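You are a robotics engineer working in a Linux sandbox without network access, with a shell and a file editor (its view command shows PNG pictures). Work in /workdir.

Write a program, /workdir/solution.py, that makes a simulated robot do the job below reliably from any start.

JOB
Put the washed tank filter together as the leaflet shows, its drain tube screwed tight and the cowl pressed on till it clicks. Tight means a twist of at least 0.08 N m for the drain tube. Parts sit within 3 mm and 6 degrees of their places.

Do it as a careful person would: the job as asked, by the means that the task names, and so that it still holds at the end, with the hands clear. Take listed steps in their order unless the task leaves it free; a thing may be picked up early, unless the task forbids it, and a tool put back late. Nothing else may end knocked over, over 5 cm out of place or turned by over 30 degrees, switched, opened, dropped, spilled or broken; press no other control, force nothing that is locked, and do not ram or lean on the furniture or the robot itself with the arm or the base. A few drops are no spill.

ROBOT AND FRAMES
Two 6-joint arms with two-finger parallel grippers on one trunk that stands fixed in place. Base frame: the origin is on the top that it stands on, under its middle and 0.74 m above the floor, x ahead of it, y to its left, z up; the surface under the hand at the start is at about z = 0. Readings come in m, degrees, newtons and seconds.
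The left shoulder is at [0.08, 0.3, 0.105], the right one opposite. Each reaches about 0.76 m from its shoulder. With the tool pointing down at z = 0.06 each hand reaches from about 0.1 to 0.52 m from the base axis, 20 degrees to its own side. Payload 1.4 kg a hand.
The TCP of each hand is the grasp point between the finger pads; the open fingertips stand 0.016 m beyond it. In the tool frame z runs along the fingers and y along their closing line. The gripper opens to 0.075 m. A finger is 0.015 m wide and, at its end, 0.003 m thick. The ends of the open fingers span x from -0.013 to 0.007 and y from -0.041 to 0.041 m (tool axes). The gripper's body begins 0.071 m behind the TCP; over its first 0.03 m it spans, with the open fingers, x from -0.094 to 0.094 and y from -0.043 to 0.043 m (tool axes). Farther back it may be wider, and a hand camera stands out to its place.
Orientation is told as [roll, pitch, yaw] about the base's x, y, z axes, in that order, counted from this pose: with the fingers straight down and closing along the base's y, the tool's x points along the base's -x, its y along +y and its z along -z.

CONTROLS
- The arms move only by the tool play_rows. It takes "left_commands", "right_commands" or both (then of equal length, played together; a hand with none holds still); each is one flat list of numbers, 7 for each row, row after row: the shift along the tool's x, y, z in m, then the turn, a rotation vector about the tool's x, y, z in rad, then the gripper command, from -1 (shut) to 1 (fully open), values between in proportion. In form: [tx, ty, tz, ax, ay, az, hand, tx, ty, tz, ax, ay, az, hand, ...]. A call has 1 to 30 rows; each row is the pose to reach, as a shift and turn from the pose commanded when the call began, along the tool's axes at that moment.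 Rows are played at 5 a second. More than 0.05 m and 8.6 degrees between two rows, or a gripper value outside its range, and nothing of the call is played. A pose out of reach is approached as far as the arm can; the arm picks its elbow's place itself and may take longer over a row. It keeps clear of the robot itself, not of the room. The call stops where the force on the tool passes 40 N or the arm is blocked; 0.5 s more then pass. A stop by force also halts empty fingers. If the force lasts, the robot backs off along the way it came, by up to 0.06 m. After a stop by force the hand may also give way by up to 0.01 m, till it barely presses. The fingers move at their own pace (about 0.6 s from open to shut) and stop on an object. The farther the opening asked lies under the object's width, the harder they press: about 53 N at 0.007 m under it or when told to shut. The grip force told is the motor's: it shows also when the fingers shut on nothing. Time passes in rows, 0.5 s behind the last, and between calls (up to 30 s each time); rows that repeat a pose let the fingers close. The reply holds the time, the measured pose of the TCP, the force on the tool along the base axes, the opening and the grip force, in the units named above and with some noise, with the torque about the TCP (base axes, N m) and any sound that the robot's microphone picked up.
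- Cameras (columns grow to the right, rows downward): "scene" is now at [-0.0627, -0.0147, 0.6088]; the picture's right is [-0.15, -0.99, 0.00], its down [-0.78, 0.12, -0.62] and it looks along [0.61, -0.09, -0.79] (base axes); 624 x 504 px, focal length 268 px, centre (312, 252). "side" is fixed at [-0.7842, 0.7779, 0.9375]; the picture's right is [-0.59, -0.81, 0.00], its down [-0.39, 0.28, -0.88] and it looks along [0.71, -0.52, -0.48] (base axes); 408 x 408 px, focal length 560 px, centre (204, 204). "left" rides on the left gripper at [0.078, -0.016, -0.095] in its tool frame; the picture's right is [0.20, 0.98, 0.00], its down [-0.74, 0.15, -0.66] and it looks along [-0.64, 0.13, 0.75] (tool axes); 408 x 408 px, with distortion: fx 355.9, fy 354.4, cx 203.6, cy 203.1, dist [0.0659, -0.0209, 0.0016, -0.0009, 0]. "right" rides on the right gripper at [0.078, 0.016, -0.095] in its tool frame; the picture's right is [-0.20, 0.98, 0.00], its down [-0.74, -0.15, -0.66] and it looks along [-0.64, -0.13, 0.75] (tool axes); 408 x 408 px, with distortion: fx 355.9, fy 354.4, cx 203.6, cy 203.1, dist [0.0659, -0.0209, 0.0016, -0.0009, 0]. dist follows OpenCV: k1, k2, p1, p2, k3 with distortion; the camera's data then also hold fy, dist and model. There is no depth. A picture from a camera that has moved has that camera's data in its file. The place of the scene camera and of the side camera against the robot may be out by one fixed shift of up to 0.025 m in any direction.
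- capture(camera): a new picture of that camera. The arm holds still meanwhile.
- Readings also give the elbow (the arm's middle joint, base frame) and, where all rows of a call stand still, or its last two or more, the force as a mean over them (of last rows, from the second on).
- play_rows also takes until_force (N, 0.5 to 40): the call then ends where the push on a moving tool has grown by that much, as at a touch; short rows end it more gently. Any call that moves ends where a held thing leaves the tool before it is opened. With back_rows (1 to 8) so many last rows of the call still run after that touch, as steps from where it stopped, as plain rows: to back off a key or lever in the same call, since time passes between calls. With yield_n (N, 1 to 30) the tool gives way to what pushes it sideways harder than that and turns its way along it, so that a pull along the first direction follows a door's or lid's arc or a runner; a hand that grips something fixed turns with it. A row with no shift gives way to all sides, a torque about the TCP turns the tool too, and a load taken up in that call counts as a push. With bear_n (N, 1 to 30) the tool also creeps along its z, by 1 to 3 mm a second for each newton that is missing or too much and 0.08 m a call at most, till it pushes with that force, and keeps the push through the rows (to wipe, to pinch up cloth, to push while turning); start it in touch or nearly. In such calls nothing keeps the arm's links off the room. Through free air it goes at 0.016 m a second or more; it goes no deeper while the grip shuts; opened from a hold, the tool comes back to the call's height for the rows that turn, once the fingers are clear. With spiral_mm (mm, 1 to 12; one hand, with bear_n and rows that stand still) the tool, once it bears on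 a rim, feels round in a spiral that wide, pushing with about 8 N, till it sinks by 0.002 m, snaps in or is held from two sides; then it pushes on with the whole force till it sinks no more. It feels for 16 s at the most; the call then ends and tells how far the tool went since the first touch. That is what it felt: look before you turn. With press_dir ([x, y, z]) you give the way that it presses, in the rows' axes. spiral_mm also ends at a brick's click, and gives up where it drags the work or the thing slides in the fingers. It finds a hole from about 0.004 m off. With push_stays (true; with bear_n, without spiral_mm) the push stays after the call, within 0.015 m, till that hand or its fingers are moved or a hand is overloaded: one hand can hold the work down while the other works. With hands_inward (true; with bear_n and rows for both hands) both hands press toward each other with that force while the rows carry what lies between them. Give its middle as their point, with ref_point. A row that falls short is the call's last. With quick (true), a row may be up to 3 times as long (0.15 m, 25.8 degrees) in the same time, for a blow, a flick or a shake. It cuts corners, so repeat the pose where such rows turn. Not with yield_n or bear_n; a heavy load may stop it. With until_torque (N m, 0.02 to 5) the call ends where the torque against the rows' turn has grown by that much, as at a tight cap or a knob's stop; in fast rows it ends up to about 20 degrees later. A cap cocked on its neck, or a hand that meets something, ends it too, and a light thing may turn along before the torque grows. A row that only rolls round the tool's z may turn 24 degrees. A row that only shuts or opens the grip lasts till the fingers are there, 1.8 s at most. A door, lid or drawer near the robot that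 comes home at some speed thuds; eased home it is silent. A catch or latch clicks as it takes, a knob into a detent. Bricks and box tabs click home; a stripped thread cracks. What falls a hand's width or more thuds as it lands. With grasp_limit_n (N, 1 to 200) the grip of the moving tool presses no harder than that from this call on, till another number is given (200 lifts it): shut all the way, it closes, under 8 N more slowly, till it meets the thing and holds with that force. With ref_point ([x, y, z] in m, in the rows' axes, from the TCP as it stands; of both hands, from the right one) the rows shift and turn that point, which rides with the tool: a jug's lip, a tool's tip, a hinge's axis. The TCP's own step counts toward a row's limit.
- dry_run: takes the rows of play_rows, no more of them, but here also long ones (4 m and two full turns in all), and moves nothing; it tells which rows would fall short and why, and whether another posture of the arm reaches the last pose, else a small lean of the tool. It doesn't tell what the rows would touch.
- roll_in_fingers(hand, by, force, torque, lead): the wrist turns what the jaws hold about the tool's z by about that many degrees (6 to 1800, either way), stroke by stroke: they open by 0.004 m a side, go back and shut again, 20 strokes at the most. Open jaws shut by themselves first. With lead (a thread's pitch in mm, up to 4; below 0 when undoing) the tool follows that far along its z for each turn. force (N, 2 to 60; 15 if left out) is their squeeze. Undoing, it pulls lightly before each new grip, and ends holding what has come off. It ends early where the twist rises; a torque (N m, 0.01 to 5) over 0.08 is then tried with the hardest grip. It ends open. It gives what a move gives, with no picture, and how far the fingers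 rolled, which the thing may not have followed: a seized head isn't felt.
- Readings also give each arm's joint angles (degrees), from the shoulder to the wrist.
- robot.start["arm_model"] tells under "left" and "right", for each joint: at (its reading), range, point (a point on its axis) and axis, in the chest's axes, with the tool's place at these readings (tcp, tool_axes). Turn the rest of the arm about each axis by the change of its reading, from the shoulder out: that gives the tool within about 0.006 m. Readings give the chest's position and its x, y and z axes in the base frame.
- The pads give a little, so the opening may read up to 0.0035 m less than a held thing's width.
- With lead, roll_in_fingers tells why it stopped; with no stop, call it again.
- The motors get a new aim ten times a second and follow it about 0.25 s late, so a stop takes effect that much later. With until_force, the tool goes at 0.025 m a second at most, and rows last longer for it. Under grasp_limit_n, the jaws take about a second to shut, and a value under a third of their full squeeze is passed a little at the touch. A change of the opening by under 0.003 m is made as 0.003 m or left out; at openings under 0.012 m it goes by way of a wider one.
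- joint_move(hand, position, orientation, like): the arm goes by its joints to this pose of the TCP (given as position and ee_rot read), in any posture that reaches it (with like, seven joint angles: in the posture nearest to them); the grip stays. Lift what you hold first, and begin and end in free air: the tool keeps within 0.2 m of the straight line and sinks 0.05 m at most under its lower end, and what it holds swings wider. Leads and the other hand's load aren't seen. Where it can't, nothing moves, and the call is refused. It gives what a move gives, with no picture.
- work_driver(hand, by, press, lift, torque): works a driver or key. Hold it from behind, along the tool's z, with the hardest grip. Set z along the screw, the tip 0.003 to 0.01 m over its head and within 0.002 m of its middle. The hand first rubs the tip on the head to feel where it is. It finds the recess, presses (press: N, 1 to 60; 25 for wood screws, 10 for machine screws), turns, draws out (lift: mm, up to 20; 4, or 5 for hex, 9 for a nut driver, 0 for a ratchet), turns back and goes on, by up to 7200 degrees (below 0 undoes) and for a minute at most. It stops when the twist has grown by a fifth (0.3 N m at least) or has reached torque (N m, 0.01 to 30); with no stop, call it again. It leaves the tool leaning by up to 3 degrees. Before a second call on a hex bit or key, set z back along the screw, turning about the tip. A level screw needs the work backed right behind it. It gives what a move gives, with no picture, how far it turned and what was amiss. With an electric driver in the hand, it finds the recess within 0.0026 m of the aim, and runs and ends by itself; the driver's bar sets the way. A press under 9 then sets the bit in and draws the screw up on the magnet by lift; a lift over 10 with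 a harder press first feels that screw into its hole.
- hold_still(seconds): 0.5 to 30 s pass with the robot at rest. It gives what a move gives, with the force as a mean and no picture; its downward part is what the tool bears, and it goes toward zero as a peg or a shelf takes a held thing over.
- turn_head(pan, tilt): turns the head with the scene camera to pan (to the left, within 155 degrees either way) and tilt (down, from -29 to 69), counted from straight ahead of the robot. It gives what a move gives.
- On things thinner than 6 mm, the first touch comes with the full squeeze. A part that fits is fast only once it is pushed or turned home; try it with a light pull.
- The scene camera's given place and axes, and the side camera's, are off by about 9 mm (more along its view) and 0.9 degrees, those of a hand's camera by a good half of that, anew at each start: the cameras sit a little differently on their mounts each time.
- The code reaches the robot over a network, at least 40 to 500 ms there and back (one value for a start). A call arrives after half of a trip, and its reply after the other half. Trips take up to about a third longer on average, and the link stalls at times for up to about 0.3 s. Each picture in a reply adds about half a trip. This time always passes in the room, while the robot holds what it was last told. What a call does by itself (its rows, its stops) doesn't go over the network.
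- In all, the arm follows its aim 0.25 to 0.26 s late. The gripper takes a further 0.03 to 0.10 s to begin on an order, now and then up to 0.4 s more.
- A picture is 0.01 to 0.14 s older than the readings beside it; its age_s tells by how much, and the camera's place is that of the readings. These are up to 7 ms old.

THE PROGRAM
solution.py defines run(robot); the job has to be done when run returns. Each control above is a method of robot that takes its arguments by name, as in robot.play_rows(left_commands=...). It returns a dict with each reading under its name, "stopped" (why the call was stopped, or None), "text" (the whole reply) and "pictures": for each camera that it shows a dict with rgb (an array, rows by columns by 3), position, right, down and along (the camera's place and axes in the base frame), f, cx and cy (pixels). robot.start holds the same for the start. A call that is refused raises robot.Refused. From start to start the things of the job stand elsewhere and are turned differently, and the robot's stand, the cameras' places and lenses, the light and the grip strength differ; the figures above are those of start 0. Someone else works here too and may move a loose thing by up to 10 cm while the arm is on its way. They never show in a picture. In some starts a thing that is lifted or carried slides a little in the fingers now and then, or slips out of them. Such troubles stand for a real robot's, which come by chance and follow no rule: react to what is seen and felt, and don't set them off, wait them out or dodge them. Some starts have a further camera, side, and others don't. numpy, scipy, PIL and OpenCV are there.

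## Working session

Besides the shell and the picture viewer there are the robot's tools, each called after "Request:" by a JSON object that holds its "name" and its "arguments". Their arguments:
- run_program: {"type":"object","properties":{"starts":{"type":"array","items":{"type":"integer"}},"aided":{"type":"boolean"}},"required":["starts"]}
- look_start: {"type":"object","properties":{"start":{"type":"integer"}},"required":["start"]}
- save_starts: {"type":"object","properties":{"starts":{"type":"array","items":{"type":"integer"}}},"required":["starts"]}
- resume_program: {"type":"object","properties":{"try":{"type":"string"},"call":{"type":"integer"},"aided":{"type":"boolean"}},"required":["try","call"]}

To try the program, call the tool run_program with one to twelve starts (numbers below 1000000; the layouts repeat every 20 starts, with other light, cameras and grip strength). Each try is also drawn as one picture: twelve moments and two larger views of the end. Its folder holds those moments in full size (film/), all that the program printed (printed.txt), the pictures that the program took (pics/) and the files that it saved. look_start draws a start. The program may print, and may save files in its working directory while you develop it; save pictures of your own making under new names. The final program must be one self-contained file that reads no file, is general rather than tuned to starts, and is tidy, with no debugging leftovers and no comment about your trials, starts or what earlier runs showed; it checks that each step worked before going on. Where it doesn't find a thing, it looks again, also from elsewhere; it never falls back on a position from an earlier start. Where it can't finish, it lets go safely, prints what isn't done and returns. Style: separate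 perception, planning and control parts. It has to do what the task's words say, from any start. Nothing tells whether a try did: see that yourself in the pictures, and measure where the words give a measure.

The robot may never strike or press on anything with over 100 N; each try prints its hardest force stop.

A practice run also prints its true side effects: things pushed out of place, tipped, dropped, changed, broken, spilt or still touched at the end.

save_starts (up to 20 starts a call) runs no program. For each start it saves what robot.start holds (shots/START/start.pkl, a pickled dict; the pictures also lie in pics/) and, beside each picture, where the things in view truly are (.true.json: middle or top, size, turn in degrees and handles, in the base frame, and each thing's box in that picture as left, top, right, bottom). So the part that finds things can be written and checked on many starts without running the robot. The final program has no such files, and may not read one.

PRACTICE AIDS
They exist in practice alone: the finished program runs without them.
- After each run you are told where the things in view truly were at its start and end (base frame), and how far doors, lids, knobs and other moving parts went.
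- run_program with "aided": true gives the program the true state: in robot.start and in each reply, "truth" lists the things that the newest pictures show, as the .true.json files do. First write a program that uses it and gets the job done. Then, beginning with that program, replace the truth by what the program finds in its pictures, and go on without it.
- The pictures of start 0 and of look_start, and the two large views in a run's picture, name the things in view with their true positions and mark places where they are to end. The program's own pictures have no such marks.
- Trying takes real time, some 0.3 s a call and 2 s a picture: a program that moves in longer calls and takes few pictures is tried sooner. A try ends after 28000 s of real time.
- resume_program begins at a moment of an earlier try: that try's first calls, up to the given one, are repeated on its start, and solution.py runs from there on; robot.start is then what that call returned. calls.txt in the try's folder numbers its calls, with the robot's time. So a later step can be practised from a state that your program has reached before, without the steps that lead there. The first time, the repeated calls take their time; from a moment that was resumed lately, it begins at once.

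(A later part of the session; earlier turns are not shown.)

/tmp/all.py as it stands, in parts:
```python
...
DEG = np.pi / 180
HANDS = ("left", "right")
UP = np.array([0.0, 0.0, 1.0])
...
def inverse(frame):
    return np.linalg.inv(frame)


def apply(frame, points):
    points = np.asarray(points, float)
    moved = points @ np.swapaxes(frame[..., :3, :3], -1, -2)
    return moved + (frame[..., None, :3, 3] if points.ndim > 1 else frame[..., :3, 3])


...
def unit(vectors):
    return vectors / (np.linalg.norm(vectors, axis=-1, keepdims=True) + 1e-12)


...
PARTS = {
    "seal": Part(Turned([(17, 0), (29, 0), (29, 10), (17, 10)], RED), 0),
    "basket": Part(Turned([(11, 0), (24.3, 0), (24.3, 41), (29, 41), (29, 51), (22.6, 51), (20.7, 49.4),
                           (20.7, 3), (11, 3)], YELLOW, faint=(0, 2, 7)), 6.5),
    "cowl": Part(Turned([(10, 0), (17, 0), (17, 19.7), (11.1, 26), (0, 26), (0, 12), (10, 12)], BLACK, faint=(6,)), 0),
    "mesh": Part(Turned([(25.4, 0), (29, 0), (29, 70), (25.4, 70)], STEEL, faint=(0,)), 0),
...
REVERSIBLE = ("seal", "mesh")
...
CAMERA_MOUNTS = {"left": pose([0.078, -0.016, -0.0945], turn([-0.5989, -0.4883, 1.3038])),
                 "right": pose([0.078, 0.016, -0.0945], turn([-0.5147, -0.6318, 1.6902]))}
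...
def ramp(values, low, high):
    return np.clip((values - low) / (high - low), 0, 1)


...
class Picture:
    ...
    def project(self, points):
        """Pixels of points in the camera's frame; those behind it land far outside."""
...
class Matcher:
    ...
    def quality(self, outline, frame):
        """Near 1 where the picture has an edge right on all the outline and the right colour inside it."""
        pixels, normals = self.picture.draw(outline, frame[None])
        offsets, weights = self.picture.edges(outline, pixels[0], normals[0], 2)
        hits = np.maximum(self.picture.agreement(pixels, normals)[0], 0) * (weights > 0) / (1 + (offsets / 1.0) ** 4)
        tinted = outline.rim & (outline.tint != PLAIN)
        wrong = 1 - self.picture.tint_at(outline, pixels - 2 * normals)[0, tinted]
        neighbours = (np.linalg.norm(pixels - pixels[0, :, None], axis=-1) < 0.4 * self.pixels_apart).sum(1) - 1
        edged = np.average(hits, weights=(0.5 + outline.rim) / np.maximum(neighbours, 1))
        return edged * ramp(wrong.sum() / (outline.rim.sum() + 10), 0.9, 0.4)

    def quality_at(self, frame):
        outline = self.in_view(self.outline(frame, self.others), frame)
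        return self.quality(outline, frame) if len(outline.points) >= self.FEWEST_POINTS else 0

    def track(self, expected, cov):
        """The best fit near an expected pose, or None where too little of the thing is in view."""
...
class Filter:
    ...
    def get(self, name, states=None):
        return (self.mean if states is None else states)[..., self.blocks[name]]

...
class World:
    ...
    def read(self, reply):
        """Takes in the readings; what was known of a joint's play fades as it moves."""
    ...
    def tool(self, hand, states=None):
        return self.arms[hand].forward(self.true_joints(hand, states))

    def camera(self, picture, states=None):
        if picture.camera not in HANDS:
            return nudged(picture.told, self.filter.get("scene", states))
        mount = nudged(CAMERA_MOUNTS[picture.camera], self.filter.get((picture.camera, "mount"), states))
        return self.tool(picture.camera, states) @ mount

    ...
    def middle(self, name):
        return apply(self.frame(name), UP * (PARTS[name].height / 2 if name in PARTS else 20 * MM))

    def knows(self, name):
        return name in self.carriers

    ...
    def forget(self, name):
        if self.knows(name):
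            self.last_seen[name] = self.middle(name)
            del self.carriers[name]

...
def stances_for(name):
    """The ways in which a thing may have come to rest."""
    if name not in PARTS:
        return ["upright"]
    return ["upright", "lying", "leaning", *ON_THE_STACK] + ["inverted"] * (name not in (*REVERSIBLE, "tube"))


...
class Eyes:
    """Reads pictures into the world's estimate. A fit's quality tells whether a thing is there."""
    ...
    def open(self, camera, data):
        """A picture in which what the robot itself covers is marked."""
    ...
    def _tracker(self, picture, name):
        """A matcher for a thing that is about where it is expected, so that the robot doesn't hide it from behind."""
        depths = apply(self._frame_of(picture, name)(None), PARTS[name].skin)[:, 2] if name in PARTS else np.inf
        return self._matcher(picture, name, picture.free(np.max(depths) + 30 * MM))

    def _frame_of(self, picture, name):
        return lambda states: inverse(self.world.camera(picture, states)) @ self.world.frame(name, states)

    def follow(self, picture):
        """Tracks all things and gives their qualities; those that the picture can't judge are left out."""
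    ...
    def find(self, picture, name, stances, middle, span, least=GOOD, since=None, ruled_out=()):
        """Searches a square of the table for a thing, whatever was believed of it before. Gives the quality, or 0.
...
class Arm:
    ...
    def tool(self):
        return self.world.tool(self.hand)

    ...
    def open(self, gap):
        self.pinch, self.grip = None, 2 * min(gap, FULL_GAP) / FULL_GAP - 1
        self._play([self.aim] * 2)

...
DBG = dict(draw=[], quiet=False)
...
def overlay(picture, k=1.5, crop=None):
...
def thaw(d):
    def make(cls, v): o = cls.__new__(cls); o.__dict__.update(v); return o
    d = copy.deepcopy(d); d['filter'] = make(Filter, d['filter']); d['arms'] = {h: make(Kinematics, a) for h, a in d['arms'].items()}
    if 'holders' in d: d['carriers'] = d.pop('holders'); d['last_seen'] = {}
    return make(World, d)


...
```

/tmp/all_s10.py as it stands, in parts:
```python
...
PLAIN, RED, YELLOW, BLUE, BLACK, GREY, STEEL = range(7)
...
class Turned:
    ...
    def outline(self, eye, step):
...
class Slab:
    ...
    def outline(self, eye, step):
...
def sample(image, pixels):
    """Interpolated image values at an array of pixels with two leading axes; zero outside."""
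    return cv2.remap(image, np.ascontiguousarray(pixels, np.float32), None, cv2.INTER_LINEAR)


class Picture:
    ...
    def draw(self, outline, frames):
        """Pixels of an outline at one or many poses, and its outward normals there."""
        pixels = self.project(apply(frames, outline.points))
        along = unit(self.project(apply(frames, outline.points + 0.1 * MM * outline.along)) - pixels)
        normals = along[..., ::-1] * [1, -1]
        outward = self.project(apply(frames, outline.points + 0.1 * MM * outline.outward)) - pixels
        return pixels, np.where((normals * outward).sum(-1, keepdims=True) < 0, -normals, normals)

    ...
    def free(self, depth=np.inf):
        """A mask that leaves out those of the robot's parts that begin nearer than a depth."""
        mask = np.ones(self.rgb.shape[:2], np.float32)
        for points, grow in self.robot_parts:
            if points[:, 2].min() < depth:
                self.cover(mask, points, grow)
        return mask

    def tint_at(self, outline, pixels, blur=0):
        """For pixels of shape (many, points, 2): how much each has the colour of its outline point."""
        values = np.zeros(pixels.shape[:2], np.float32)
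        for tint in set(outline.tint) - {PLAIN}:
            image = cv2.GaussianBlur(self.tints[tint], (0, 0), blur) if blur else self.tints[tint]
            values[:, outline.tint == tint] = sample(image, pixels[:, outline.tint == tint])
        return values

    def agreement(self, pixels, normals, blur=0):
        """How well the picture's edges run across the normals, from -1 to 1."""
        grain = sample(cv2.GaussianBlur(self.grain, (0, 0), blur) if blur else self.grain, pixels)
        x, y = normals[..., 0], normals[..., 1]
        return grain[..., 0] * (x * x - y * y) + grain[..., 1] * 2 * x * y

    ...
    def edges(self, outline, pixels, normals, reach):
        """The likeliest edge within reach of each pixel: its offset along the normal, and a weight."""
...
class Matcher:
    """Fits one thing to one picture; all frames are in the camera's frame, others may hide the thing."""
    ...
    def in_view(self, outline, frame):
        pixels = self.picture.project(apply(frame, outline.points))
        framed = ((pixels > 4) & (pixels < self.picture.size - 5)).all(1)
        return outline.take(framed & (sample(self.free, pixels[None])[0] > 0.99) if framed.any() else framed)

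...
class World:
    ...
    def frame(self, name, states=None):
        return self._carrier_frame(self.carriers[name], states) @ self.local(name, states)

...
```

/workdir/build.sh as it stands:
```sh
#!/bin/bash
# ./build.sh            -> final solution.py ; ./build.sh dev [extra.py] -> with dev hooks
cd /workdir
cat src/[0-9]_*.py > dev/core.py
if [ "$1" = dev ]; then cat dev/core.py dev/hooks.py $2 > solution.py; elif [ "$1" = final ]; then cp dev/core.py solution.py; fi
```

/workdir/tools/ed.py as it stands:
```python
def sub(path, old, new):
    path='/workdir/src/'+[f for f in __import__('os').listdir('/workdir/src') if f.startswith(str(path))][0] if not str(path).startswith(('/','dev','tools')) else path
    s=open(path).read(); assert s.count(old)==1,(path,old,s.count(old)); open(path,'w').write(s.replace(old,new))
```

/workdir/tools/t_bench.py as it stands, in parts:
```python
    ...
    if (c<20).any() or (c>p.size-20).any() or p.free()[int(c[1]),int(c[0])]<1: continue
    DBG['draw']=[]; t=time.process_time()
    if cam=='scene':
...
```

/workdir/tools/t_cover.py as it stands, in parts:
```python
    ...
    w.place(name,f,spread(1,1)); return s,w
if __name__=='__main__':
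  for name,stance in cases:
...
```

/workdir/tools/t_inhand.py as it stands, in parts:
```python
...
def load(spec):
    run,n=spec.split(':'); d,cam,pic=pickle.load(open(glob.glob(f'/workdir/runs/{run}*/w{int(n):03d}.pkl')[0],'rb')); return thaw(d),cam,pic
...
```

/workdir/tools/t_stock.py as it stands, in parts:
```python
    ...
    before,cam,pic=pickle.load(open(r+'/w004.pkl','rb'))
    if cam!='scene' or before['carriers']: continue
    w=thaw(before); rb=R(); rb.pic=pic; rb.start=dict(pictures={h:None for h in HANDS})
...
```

View /tmp/s.png

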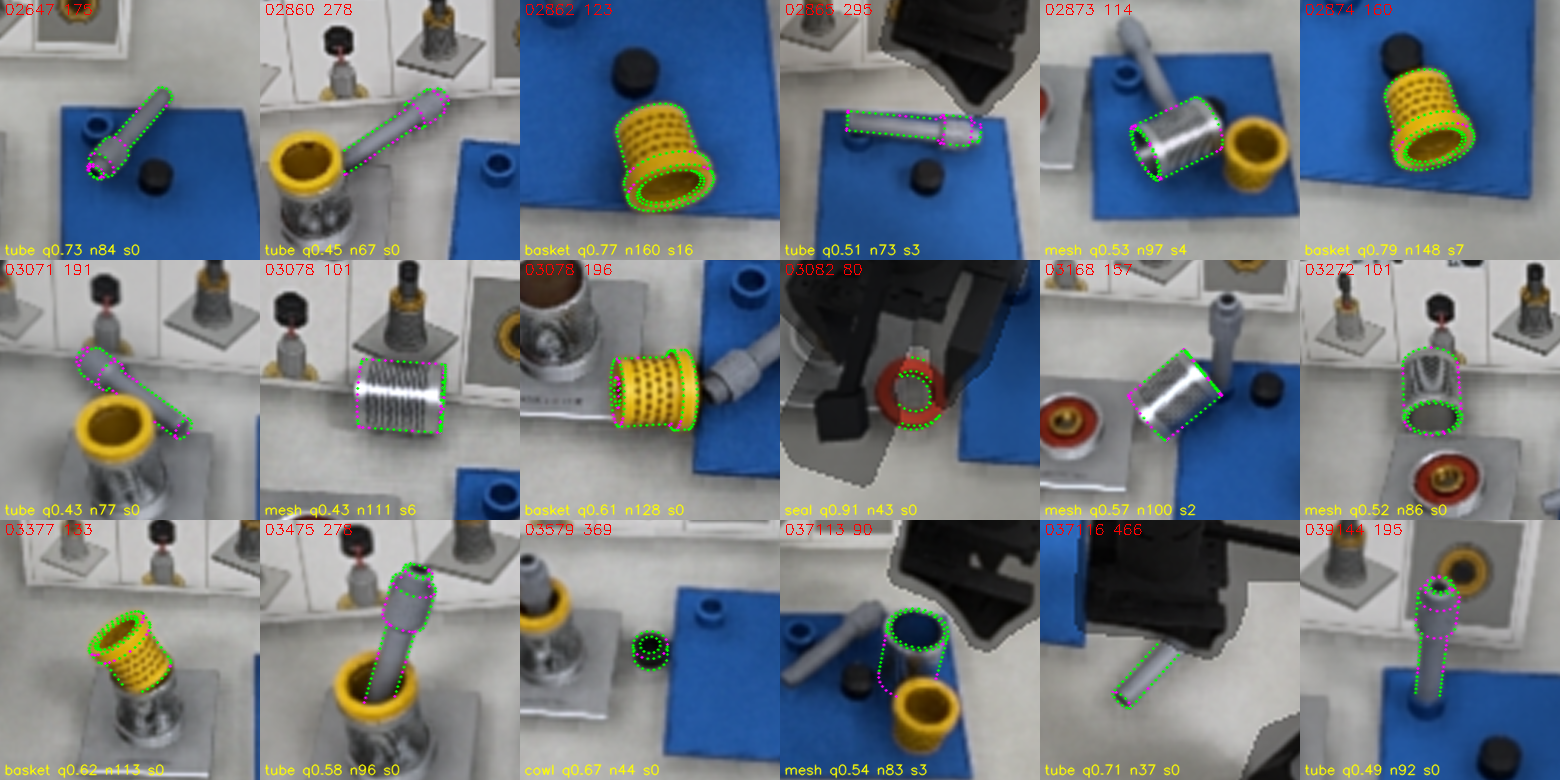

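```bash
cd /workdir && cat tools/t_stock.py; cat > tools/t_phantom.py <<'E'
# t_phantom.py BUILD out.pkl part/parts: searches for a part where it is not, in hand pictures
import sys,glob,os
exec(compile(open(sys.argv[1]).read(),sys.argv[1],'exec'))
DBG['quiet']=True; os.chdir('/tmp'); rng=np.random.default_rng(0); k,K=map(int,sys.argv[3].split('/')); out={}
fs=sorted(glob.glob('/workdir/runs/03[6-9]*/w*.pkl')); fs=[fs[i] for i in rng.permutation(len(fs))[:900]]; todo=[]
for f in fs:
    b,cam,pic=pickle.load(open(f,'rb'))
    if cam=='scene' or any(v in HANDS for v in b['carriers'].values()): continue
    w=thaw(b)
    if ('left','sag') not in w.filter.blocks: continue
    C=w.tool(cam)@CAMERA_MOUNTS[cam]; d=C[:3,:3]@unit(np.array([rng.normal(0,.15),-.22,1])); t=(0.02-C[2,3])/d[2]; spot=C[:3,3]+t*d
    if not .17<t<.4: continue
    names=[n for n in ('mesh','mesh','tube','tube','cowl','basket') if w.knows(n) and np.linalg.norm((w.middle(n)-spot)[:2])>.13]
    if names: todo.append((f,names[rng.integers(len(names))],spot))
for f,name,spot in todo[:120][k::K]:
    b,cam,pic=pickle.load(open(f,'rb')); w=thaw(b); e=Eyes(w); p=e.open(cam,pic); e.follow(p); w.forget(name); DBG['draw']=[]
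    q=e.find(p,name,stances_for(name),spot,0.04,least=.4)
    c=p.project(apply(inverse(w.camera(p)),w.middle(name) if q else spot)); s=130; c=np.clip(c,s,p.size-s)
    out[f.split('/')[-2],int(f[-7:-4]),name]=(q,overlay(p,1,(c[0]-s,c[1]-s,c[0]+s,c[1]+s))[0])
pickle.dump(out,open(sys.argv[2],'wb'))
E
cat > tools/phantom.sh <<'E'
#!/bin/bash
cd /workdir; export OMP_NUM_THREADS=1 OPENBLAS_NUM_THREADS=1
python tools/t_phantom.py /tmp/all_$1.py /tmp/p_$1_0.pkl 0/2 & python tools/t_phantom.py /tmp/all_$1.py /tmp/p_$1_1.pkl 1/2; wait
python - $1 <<'F'
import pickle,sys,cv2,numpy as np
r={}
for i in (0,1): r.update(pickle.load(open(f'/tmp/p_{sys.argv[1]}_{i}.pkl','rb')))
q=np.array([v[0] for v in r.values()]); print(sys.argv[1],len(q),{t:int((q>t).sum()) for t in (.4,.45,.5,.55,.6,.7)})
ims=[cv2.resize(v[1],(260,260)) for k,v in sorted(r.items(),key=lambda kv:-kv[1][0])[:18]]
cv2.imwrite('/tmp/s.png',np.vstack([np.hstack(ims[i:i+6]) for i in range(0,18,6)]))
F
E
chmod +x tools/phantom.sh; tools/phantom.sh sym; tools/phantom.sh s10
```

```text
# replays the first overview of past runs; prints for each part the best fit and the best rival elsewhere
exec(open('/workdir/tools/ld.py').read())
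import sys,glob,json
DBG['quiet']=True
os.chdir('/tmp')
FITS=[]
_ref=Matcher.refine
def ref(self,*a,**k):
    s=_ref(self,*a,**k)
    if s and self.shows_enough(s,'lying' if thing_name(self.thing)=='tube' else 'upright'): FITS.append((thing_name(self.thing),s._replace(quality=(s.quality+Matcher(self.picture,self.thing,self.others,self.picture.free()).quality_at(s.frame))/2)))
    return s
Matcher.refine=ref
class R:
    def capture(s,camera): return dict(pictures={camera:s.pic})
    def turn_head(s,**k): pass
for pat in sys.argv[1:]:
  for r in sorted(glob.glob(f'/workdir/runs/{pat}*')):
    if not os.path.exists(r+'/w004.pkl'): continue
    before,cam,pic=pickle.load(open(r+'/w004.pkl','rb'))
    if cam!='scene' or before['carriers']: continue
    w=thaw(before); rb=R(); rb.pic=pic; rb.start=dict(pictures={h:None for h in HANDS})
    sc=Scout(rb,w,{}); sc.park=lambda *a:None; sc.eyes.calibrate=lambda *a:None
    sc._read=lambda c: setattr(sc,'picture',sc.eyes.open(c,pic))
    FITS.clear(); sc.take_stock(); cam=w.camera(sc.picture); out=[]
    for n in PARTS:
        fs=[(cam@s.frame,Matcher.merit(s)*sc.eyes._odds(n,cam@s.frame,"upright"),s.quality,s.count) for k,s in FITS if k==n]
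        if not fs: out.append(f'{n} NOFIT'); continue
        own=max(fs,key=lambda f:f[1]); riv=max([f for f in fs if np.linalg.norm((f[0]-own[0])[:3,3])>=.03],key=lambda f:f[1],default=(0,0,0))
        p=(inverse(w.frame('board'))@own[0])[:2,3]*1e3
        out.append(f'{n}{"" if w.knows(n) else " MISSING"} ({p[0]:.0f},{p[1]:.0f}) q{own[2]:.2f} n{own[3]} m{own[1]:.2f}/{riv[1]:.2f} rq{riv[2]:.2f}' if n in('mesh',) or riv[1]>.75*own[1] or not w.knows(n) else '')
    print(r[-12:],' '.join(out),flush=True)
sym 120 {0.4: 21, 0.45: 16, 0.5: 8, 0.55: 4, 0.6: 2, 0.7: 1}
s10 120 {0.4: 34, 0.45: 23, 0.5: 16, 0.55: 10, 0.6: 3, 0.7: 1}
```

View /tmp/s.png

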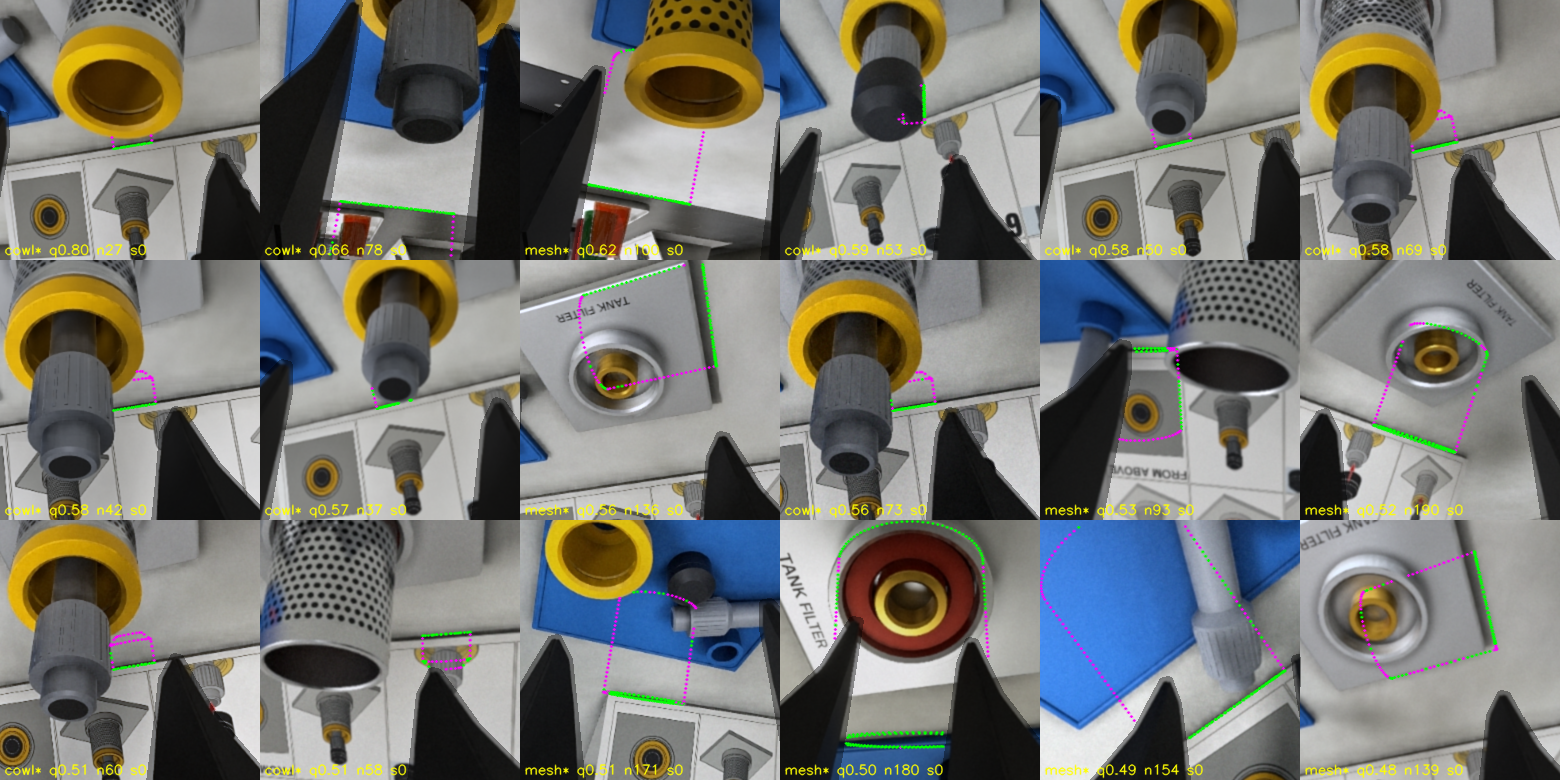

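```bash
cd /workdir && cat > /tmp/dump_patch.py <<'E'

CANDS=[]
def _detail(m,frame):
    o=m.in_view(m.outline(frame,m.others),frame)
    if len(o.points)<3: return None
    px,nm=m.picture.draw(o,frame[None]); off,w=m.picture.edges(o,px[0],nm[0],2)
    hits=np.maximum(m.picture.agreement(px,nm)[0],0)*(w>0)/(1+off**4)
    return dict(px=px[0],nm=nm[0],hits=hits,rim=o.rim,tinted=o.rim&(o.tint!=PLAIN),wrong=1-m.picture.tint_at(o,px-2*nm)[0],outside=m.picture.tint_at(o,px+2*nm)[0],apart=m.pixels_apart,w=w)
_qa=Matcher.quality_at
def qa(self,frame):
    u=Matcher(self.picture,self.thing,self.others,self.picture.free()); d=_detail(u,frame)
    if d: d['open']=sample(self.free,d['px'][None])[0]>.99; d['full']=len(u.outline(frame).points); d['unhid']=len(u.outline(frame,u.others).points)
    CANDS.append(dict(d=d,frame=frame)); return _qa(self,frame)
Matcher.quality_at=qa
_od=Eyes._odds
def od(self,name,frame,stance):
    o=_od(self,name,frame,stance); CANDS[-1].update(odds=o,stance=stance,world=frame); return o
Eyes._odds=od
E
cat /tmp/all_s10.py /tmp/dump_patch.py > /tmp/all_dump.py
sed -e "s/out\[run,n,name\]=.*/out[run,n,name]=(T,list(CANDS)); CANDS.clear()/" -e "s/DBG\['draw'\]=\[\]; t=time/CANDS.clear(); DBG['draw']=[]; t=time/" tools/t_bench.py > /tmp/t_bench_d.py
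sed -e "s/    out\[f.split.*/    out[f.split('\/')[-2],int(f[-7:-4]),name]=(None,list(CANDS)); CANDS.clear()/" tools/t_phantom.py > /tmp/t_phantom_d.py
export OMP_NUM_THREADS=1 OPENBLAS_NUM_THREADS=1
time (python /tmp/t_bench_d.py /tmp/all_dump.py /tmp/d_hand_0.pkl hand 0/2 & python /tmp/t_bench_d.py /tmp/all_dump.py /tmp/d_hand_1.pkl hand 1/2; wait
python /tmp/t_phantom_d.py /tmp/all_dump.py /tmp/d_ph_0.pkl 0/2 & python /tmp/t_phantom_d.py /tmp/all_dump.py /tmp/d_ph_1.pkl 1/2; wait
python /tmp/t_bench_d.py /tmp/all_dump.py /tmp/d_scene_0.pkl scene 0/2 & python /tmp/t_bench_d.py /tmp/all_dump.py /tmp/d_scene_1.pkl scene 1/2; wait)
```

```text
Still running in the background as job /tmp/bash_jobs.1000/0cbdb9c0f638 (pid 15645).
```

```bash
cd /workdir && cat > /tmp/ev.py <<'E'
exec(open('/workdir/tools/ld.py').read())
import glob
def load(k):
    r={}
    for f in glob.glob(f'/tmp/d_{k}_*.pkl'): r.update(pickle.load(open(f,'rb')))
    return r
D={k:load(k) for k in ('hand','ph','scene')}
for R in D.values():
  for (run,n,name),(T,cs) in R.items():
    for c in cs:
        if T is not None:
            h=PARTS[name].height/2; d=np.linalg.norm(apply(c['world'],UP*h)-apply(T,UP*h)); a=np.arccos(np.clip(c['world'][:3,2]@T[:3,2],-1,1))/DEG
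            if name in REVERSIBLE: a=min(a,180-a)
            c['ok']=d<(.012 if R is D['hand'] else .025) and a<20; c['near']=d<.04
        d=c['d']
        if d: d['dist']=np.linalg.norm(d['px']-d['px'][:,None],axis=-1)
def q1(d,sel,dens,eps,colour):
    if sel.sum()<14: return 0
    dist=d['dist'][np.ix_(sel,sel)]
    den=np.maximum((dist<.4*d['apart']).sum(1)-1,1) if not dens else np.exp(-(dist/(dens*d['apart']))**2).sum(1)
    w=(.5+d['rim'][sel])/den; hits=d['hits'][sel]
    if eps:
        M=np.einsum('ni,nj->nij',d['nm'][sel],d['nm'][sel])+eps*np.eye(2)
        e=np.sqrt(max(0,np.linalg.det(np.tensordot(w*hits,M,1)))/np.linalg.det(np.tensordot(w,M,1)))
    else: e=np.average(hits,weights=w)
    t=d['tinted'][sel]
    if colour: u=den.min()/den; return e*ramp((d['wrong'][sel]*u)[t].sum()/(u[d['rim'][sel]].sum()+colour),.9,.4)
    return e*ramp(d['wrong'][sel][t].sum()/(d['rim'][sel].sum()+10),.9,.4)
def evaluate(label,dens=0,eps=0,colour=0,power=.25,least=0,show=False):
    res={}
    for k,R in D.items():
        res[k]=[]
        for key,(T,cs) in R.items():
            best=(0,0,None)
            for c in cs:
                d=c['d']
                if not d or len(d['px'])<least*d['full']: continue
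                q=(q1(d,d['open']|True,dens,eps,colour)+q1(d,d['open'],dens,eps,colour))/2
                m=c['odds']*q*len(d['px'])**power
                if m>best[0]: best=(m,q,c)
            res[k].append((best[1],bool(best[2] and best[2].get('ok')),bool(best[2] and best[2].get('near')),key))
    ph=np.sort([r[0] for r in res['ph']])[::-1]; tq=np.array([r[0] for r in res['hand'] if r[1]]); sq=np.array([r[0] for r in res['scene'] if r[1]])
    print('%-28s hand ok %d (q 2/10/50%% %.2f %.2f %.2f) >ph3 %d >ph10 %d | phantom top %.2f 3rd %.2f 10th %.2f | scene ok %d near %d q10 %.2f'%(label,len(tq),*np.percentile(tq,[2,10,50]),(tq>ph[2]).sum(),(tq>ph[9]).sum(),ph[0],ph[2],ph[9],len(sq),sum(r[2] for r in res['scene']),np.percentile(sq,10)),flush=True)
    return res
if __name__=='__main__':
  for kw in (dict(),dict(dens=1),dict(eps=.05),dict(dens=1,eps=.05),dict(dens=1,eps=.01),dict(dens=1,eps=.05,colour=3),dict(dens=1.5,eps=.05,colour=3),dict(dens=1,eps=.05,colour=3,least=.3),dict(dens=1,eps=.05,colour=3,power=.1)):
    evaluate(str(kw).replace("'",""),**kw)
E
python /tmp/ev.py
```

```text
{}                           hand ok 128 (q 2/10/50% 0.50 0.58 0.69) >ph3 101 >ph10 120 | phantom top 0.84 3rd 0.62 10th 0.56 | scene ok 41 near 45 q10 0.55
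{dens: 1}                    hand ok 128 (q 2/10/50% 0.51 0.59 0.70) >ph3 125 >ph10 127 | phantom top 0.75 3rd 0.51 10th 0.48 | scene ok 42 near 44 q10 0.57
{eps: 0.05}                  hand ok 128 (q 2/10/50% 0.47 0.57 0.68) >ph3 126 >ph10 127 | phantom top 0.53 3rd 0.47 10th 0.41 | scene ok 40 near 45 q10 0.55
{dens: 1, eps: 0.05}         hand ok 127 (q 2/10/50% 0.49 0.57 0.70) >ph3 127 >ph10 127 | phantom top 0.47 3rd 0.46 10th 0.37 | scene ok 40 near 45 q10 0.55
{dens: 1, eps: 0.01}         hand ok 127 (q 2/10/50% 0.48 0.57 0.69) >ph3 126 >ph10 127 | phantom top 0.47 3rd 0.46 10th 0.37 | scene ok 40 near 45 q10 0.55
{dens: 1, eps: 0.05, colour: 3} hand ok 127 (q 2/10/50% 0.49 0.57 0.70) >ph3 127 >ph10 127 | phantom top 0.47 3rd 0.45 10th 0.37 | scene ok 40 near 45 q10 0.55
{dens: 1.5, eps: 0.05, colour: 3} hand ok 127 (q 2/10/50% 0.49 0.57 0.69) >ph3 127 >ph10 127 | phantom top 0.46 3rd 0.45 10th 0.38 | scene ok 42 near 46 q10 0.50
{dens: 1, eps: 0.05, colour: 3, least: 0.3} hand ok 127 (q 2/10/50% 0.49 0.57 0.70) >ph3 127 >ph10 127 | phantom top 0.47 3rd 0.45 10th 0.36 | scene ok 40 near 45 q10 0.55
{dens: 1, eps: 0.05, colour: 3, power: 0.1} hand ok 126 (q 2/10/50% 0.49 0.58 0.70) >ph3 126 >ph10 126 | phantom top 0.47 3rd 0.45 10th 0.37 | scene ok 40 near 45 q10 0.55
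```

```bash
cd /workdir && python - <<'E'
exec(open('/workdir/tools/ed.py').read())
sub(3,'''        """Near 1 where the picture has an edge right on all the outline and the right colour inside it."""
        pixels, normals = self.picture.draw(outline, frame[None])
        offsets, weights = self.picture.edges(outline, pixels[0], normals[0], 2)
        hits = np.maximum(self.picture.agreement(pixels, normals)[0], 0) * (weights > 0) / (1 + (offsets / 1.0) ** 4)
        tinted = outline.rim & (outline.tint != PLAIN)
        wrong = 1 - self.picture.tint_at(outline, pixels - 2 * normals)[0, tinted]
        neighbours = (np.linalg.norm(pixels - pixels[0, :, None], axis=-1) < 0.4 * self.pixels_apart).sum(1) - 1
        edged = np.average(hits, weights=(0.5 + outline.rim) / np.maximum(neighbours, 1))
        return edged * ramp(wrong.sum() / (outline.rim.sum() + 10), 0.9, 0.4)
''','''        """Near 1 where the picture has an edge right on all the outline and the right colour inside it.

        Edges that fall on one line count once, and those of one direction can't make up for those across it.
        """
        pixels, normals = self.picture.draw(outline, frame[None])
        offsets, weights = self.picture.edges(outline, pixels[0], normals[0], 2)
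        hits = np.maximum(self.picture.agreement(pixels, normals)[0], 0) * (weights > 0) / (1 + offsets ** 4)
        tinted = outline.rim & (outline.tint != PLAIN)
        wrong = 1 - self.picture.tint_at(outline, pixels - 2 * normals)[0, tinted]
        crowding = np.exp(-(((pixels - pixels[0, :, None]) / self.pixels_apart) ** 2).sum(-1)).sum(1)
        directions = normals[0, :, :, None] * normals[0, :, None] + 0.05 * np.eye(2)
        shares = (0.5 + outline.rim) / crowding
        found, wanted = (np.linalg.det(np.tensordot(each, directions, 1)) for each in (shares * hits, shares))
        return np.sqrt(abs(found) / wanted) * ramp(wrong.sum() / (outline.rim.sum() + 10), 0.9, 0.4)
''')
E
./build.sh >/dev/null; cat > /tmp/tq.py <<'E'
exec(open('/workdir/tools/ld.py').read())
import glob,sys
def oldq(self, outline, frame):
    pixels, normals = self.picture.draw(outline, frame[None])
    offsets, weights = self.picture.edges(outline, pixels[0], normals[0], 2)
    hits = np.maximum(self.picture.agreement(pixels, normals)[0], 0) * (weights > 0) / (1 + (offsets / 1.0) ** 4)
    tinted = outline.rim & (outline.tint != PLAIN)
    wrong = 1 - self.picture.tint_at(outline, pixels - 2 * normals)[0, tinted]
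    neighbours = (np.linalg.norm(pixels - pixels[0, :, None], axis=-1) < 0.4 * self.pixels_apart).sum(1) - 1
    return np.average(hits, weights=(0.5 + outline.rim) / np.maximum(neighbours, 1)) * ramp(wrong.sum() / (outline.rim.sum() + 10), 0.9, 0.4)
rng=np.random.default_rng(1); fs=sorted(glob.glob('/workdir/runs/03[89]*/w*.pkl')); fs=[fs[i] for i in rng.permutation(len(fs))[:1000]][int(sys.argv[1])::2]; out=[]
for f in fs:
    b,cam,pic=pickle.load(open(f,'rb')); w=thaw(b); e=Eyes(w); p=e.open(cam,pic); qs=e.follow(p)
    for n,q in qs.items():
        m=e._tracker(p,n); F=e._frame_of(p,n)(None); o=m.in_view(m.outline(F,m.others),F)
        if len(o.points)>=14: out.append((f,cam,n,w.carriers[n],len(o.points),oldq(m,o,F),m.quality(o,F),q))
pickle.dump(out,open(f'/tmp/tq{sys.argv[1]}.pkl','wb'))
E
export OMP_NUM_THREADS=1 OPENBLAS_NUM_THREADS=1; time (python /tmp/tq.py 0 & python /tmp/tq.py 1; wait); python - <<'E'
import pickle,numpy as np,collections
R=pickle.load(open('/tmp/tq0.pkl','rb'))+pickle.load(open('/tmp/tq1.pkl','rb')); G=collections.defaultdict(list)
for f,cam,n,c,k,o,q,r in R: G[n,'scene' if cam=='scene' else 'hand','held' if c in('left','right') else c or 'table'].append((o,q))
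for k in sorted(G):
    a=np.array(G[k]); print(k,len(a),'old',np.percentile(a[:,0],[2,10,50]).round(2),'new',np.percentile(a[:,1],[2,10,50]).round(2),'<.4',(a<.4).sum(0),'<.25',(a<.25).sum(0))
E
```

```text
('basket', 'hand', 'held') 57 old [0.66 0.7  0.75] new [0.66 0.71 0.76] <.4 [0 0] <.25 [0 0]
('basket', 'hand', 'sump') 352 old [0.55 0.69 0.81] new [0.5  0.69 0.81] <.4 [2 1] <.25 [0 0]
('basket', 'hand', 'table') 122 old [0.46 0.72 0.81] new [0.44 0.7  0.81] <.4 [3 2] <.25 [1 1]
('basket', 'scene', 'sump') 47 old [0.72 0.76 0.82] new [0.68 0.74 0.81] <.4 [0 0] <.25 [0 0]
('basket', 'scene', 'table') 72 old [0.73 0.78 0.81] new [0.71 0.78 0.81] <.4 [0 0] <.25 [0 0]
('board', 'hand', 'table') 721 old [0.66 0.77 0.86] new [0.65 0.77 0.87] <.4 [0 1] <.25 [0 0]
('board', 'scene', 'table') 129 old [0.69 0.77 0.86] new [0.75 0.81 0.91] <.4 [0 0] <.25 [0 0]
('cowl', 'hand', 'held') 64 old [0.73 0.79 0.87] new [0.73 0.78 0.86] <.4 [0 0] <.25 [0 0]
('cowl', 'hand', 'sump') 11 old [0.84 0.87 0.87] new [0.85 0.87 0.88] <.4 [0 0] <.25 [0 0]
('cowl', 'hand', 'table') 336 old [0.52 0.64 0.81] new [0.51 0.65 0.82] <.4 [3 3] <.25 [1 0]
('cowl', 'scene', 'table') 110 old [0.63 0.75 0.84] new [0.67 0.77 0.84] <.4 [2 2] <.25 [1 1]
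('mesh', 'hand', 'held') 60 old [0.49 0.6  0.67] new [0.46 0.57 0.65] <.4 [0 0] <.25 [0 0]
('mesh', 'hand', 'sump') 348 old [0.48 0.6  0.7 ] new [0.5  0.61 0.74] <.4 [3 4] <.25 [2 2]
('mesh', 'hand', 'table') 93 old [0.   0.06 0.57] new [0.   0.04 0.56] <.4 [21 20] <.25 [18 18]
('mesh', 'scene', 'sump') 63 old [0.41 0.45 0.54] new [0.42 0.49 0.59] <.4 [0 0] <.25 [0 0]
('mesh', 'scene', 'table') 44 old [0.31 0.33 0.45] new [0.3  0.32 0.44] <.4 [15 16] <.25 [0 0]
('seal', 'hand', 'held') 64 old [0.53 0.54 0.58] new [0.52 0.54 0.58] <.4 [0 0] <.25 [0 0]
('seal', 'hand', 'sump') 28 old [0.58 0.62 0.69] new [0.56 0.6  0.68] <.4 [0 0] <.25 [0 0]
('seal', 'hand', 'table') 51 old [0.56 0.57 0.65] new [0.53 0.54 0.64] <.4 [0 0] <.25 [0 0]
('seal', 'scene', 'sump') 1 old [0.71 0.71 0.71] new [0.72 0.72 0.72] <.4 [0 0] <.25 [0 0]
('seal', 'scene', 'table') 23 old [0.88 0.89 0.92] new [0.9  0.91 0.92] <.4 [0 0] <.25 [0 0]
('sump', 'hand', 'table') 447 old [0.38 0.44 0.55] new [0.36 0.43 0.54] <.4 [14 17] <.25 [0 0]
('sump', 'scene', 'table') 128 old [0.41 0.47 0.52] new [0.39 0.44 0.52] <.4 [1 4] <.25 [0 0]
('tube', 'hand', 'held') 198 old [0.48 0.54 0.71] new [0.46 0.53 0.7 ] <.4 [0 0] <.25 [0 0]
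('tube', 'hand', 'sump') 187 old [0.59 0.65 0.71] new [0.59 0.64 0.71] <.4 [0 0] <.25 [0 0]
('tube', 'hand', 'table') 239 old [0.45 0.57 0.72] new [0.45 0.54 0.69] <.4 [0 1] <.25 [0 0]
('tube', 'scene', 'sump') 21 old [0.47 0.49 0.58] new [0.47 0.53 0.6 ] <.4 [0 0] <.25 [0 0]
('tube', 'scene', 'table') 86 old [0.5  0.54 0.66] new [0.42 0.45 0.59] <.4 [0 1] <.25 [0 0]
real	3m15.866s
user	5m56.178s
sys	0m5.274s
```

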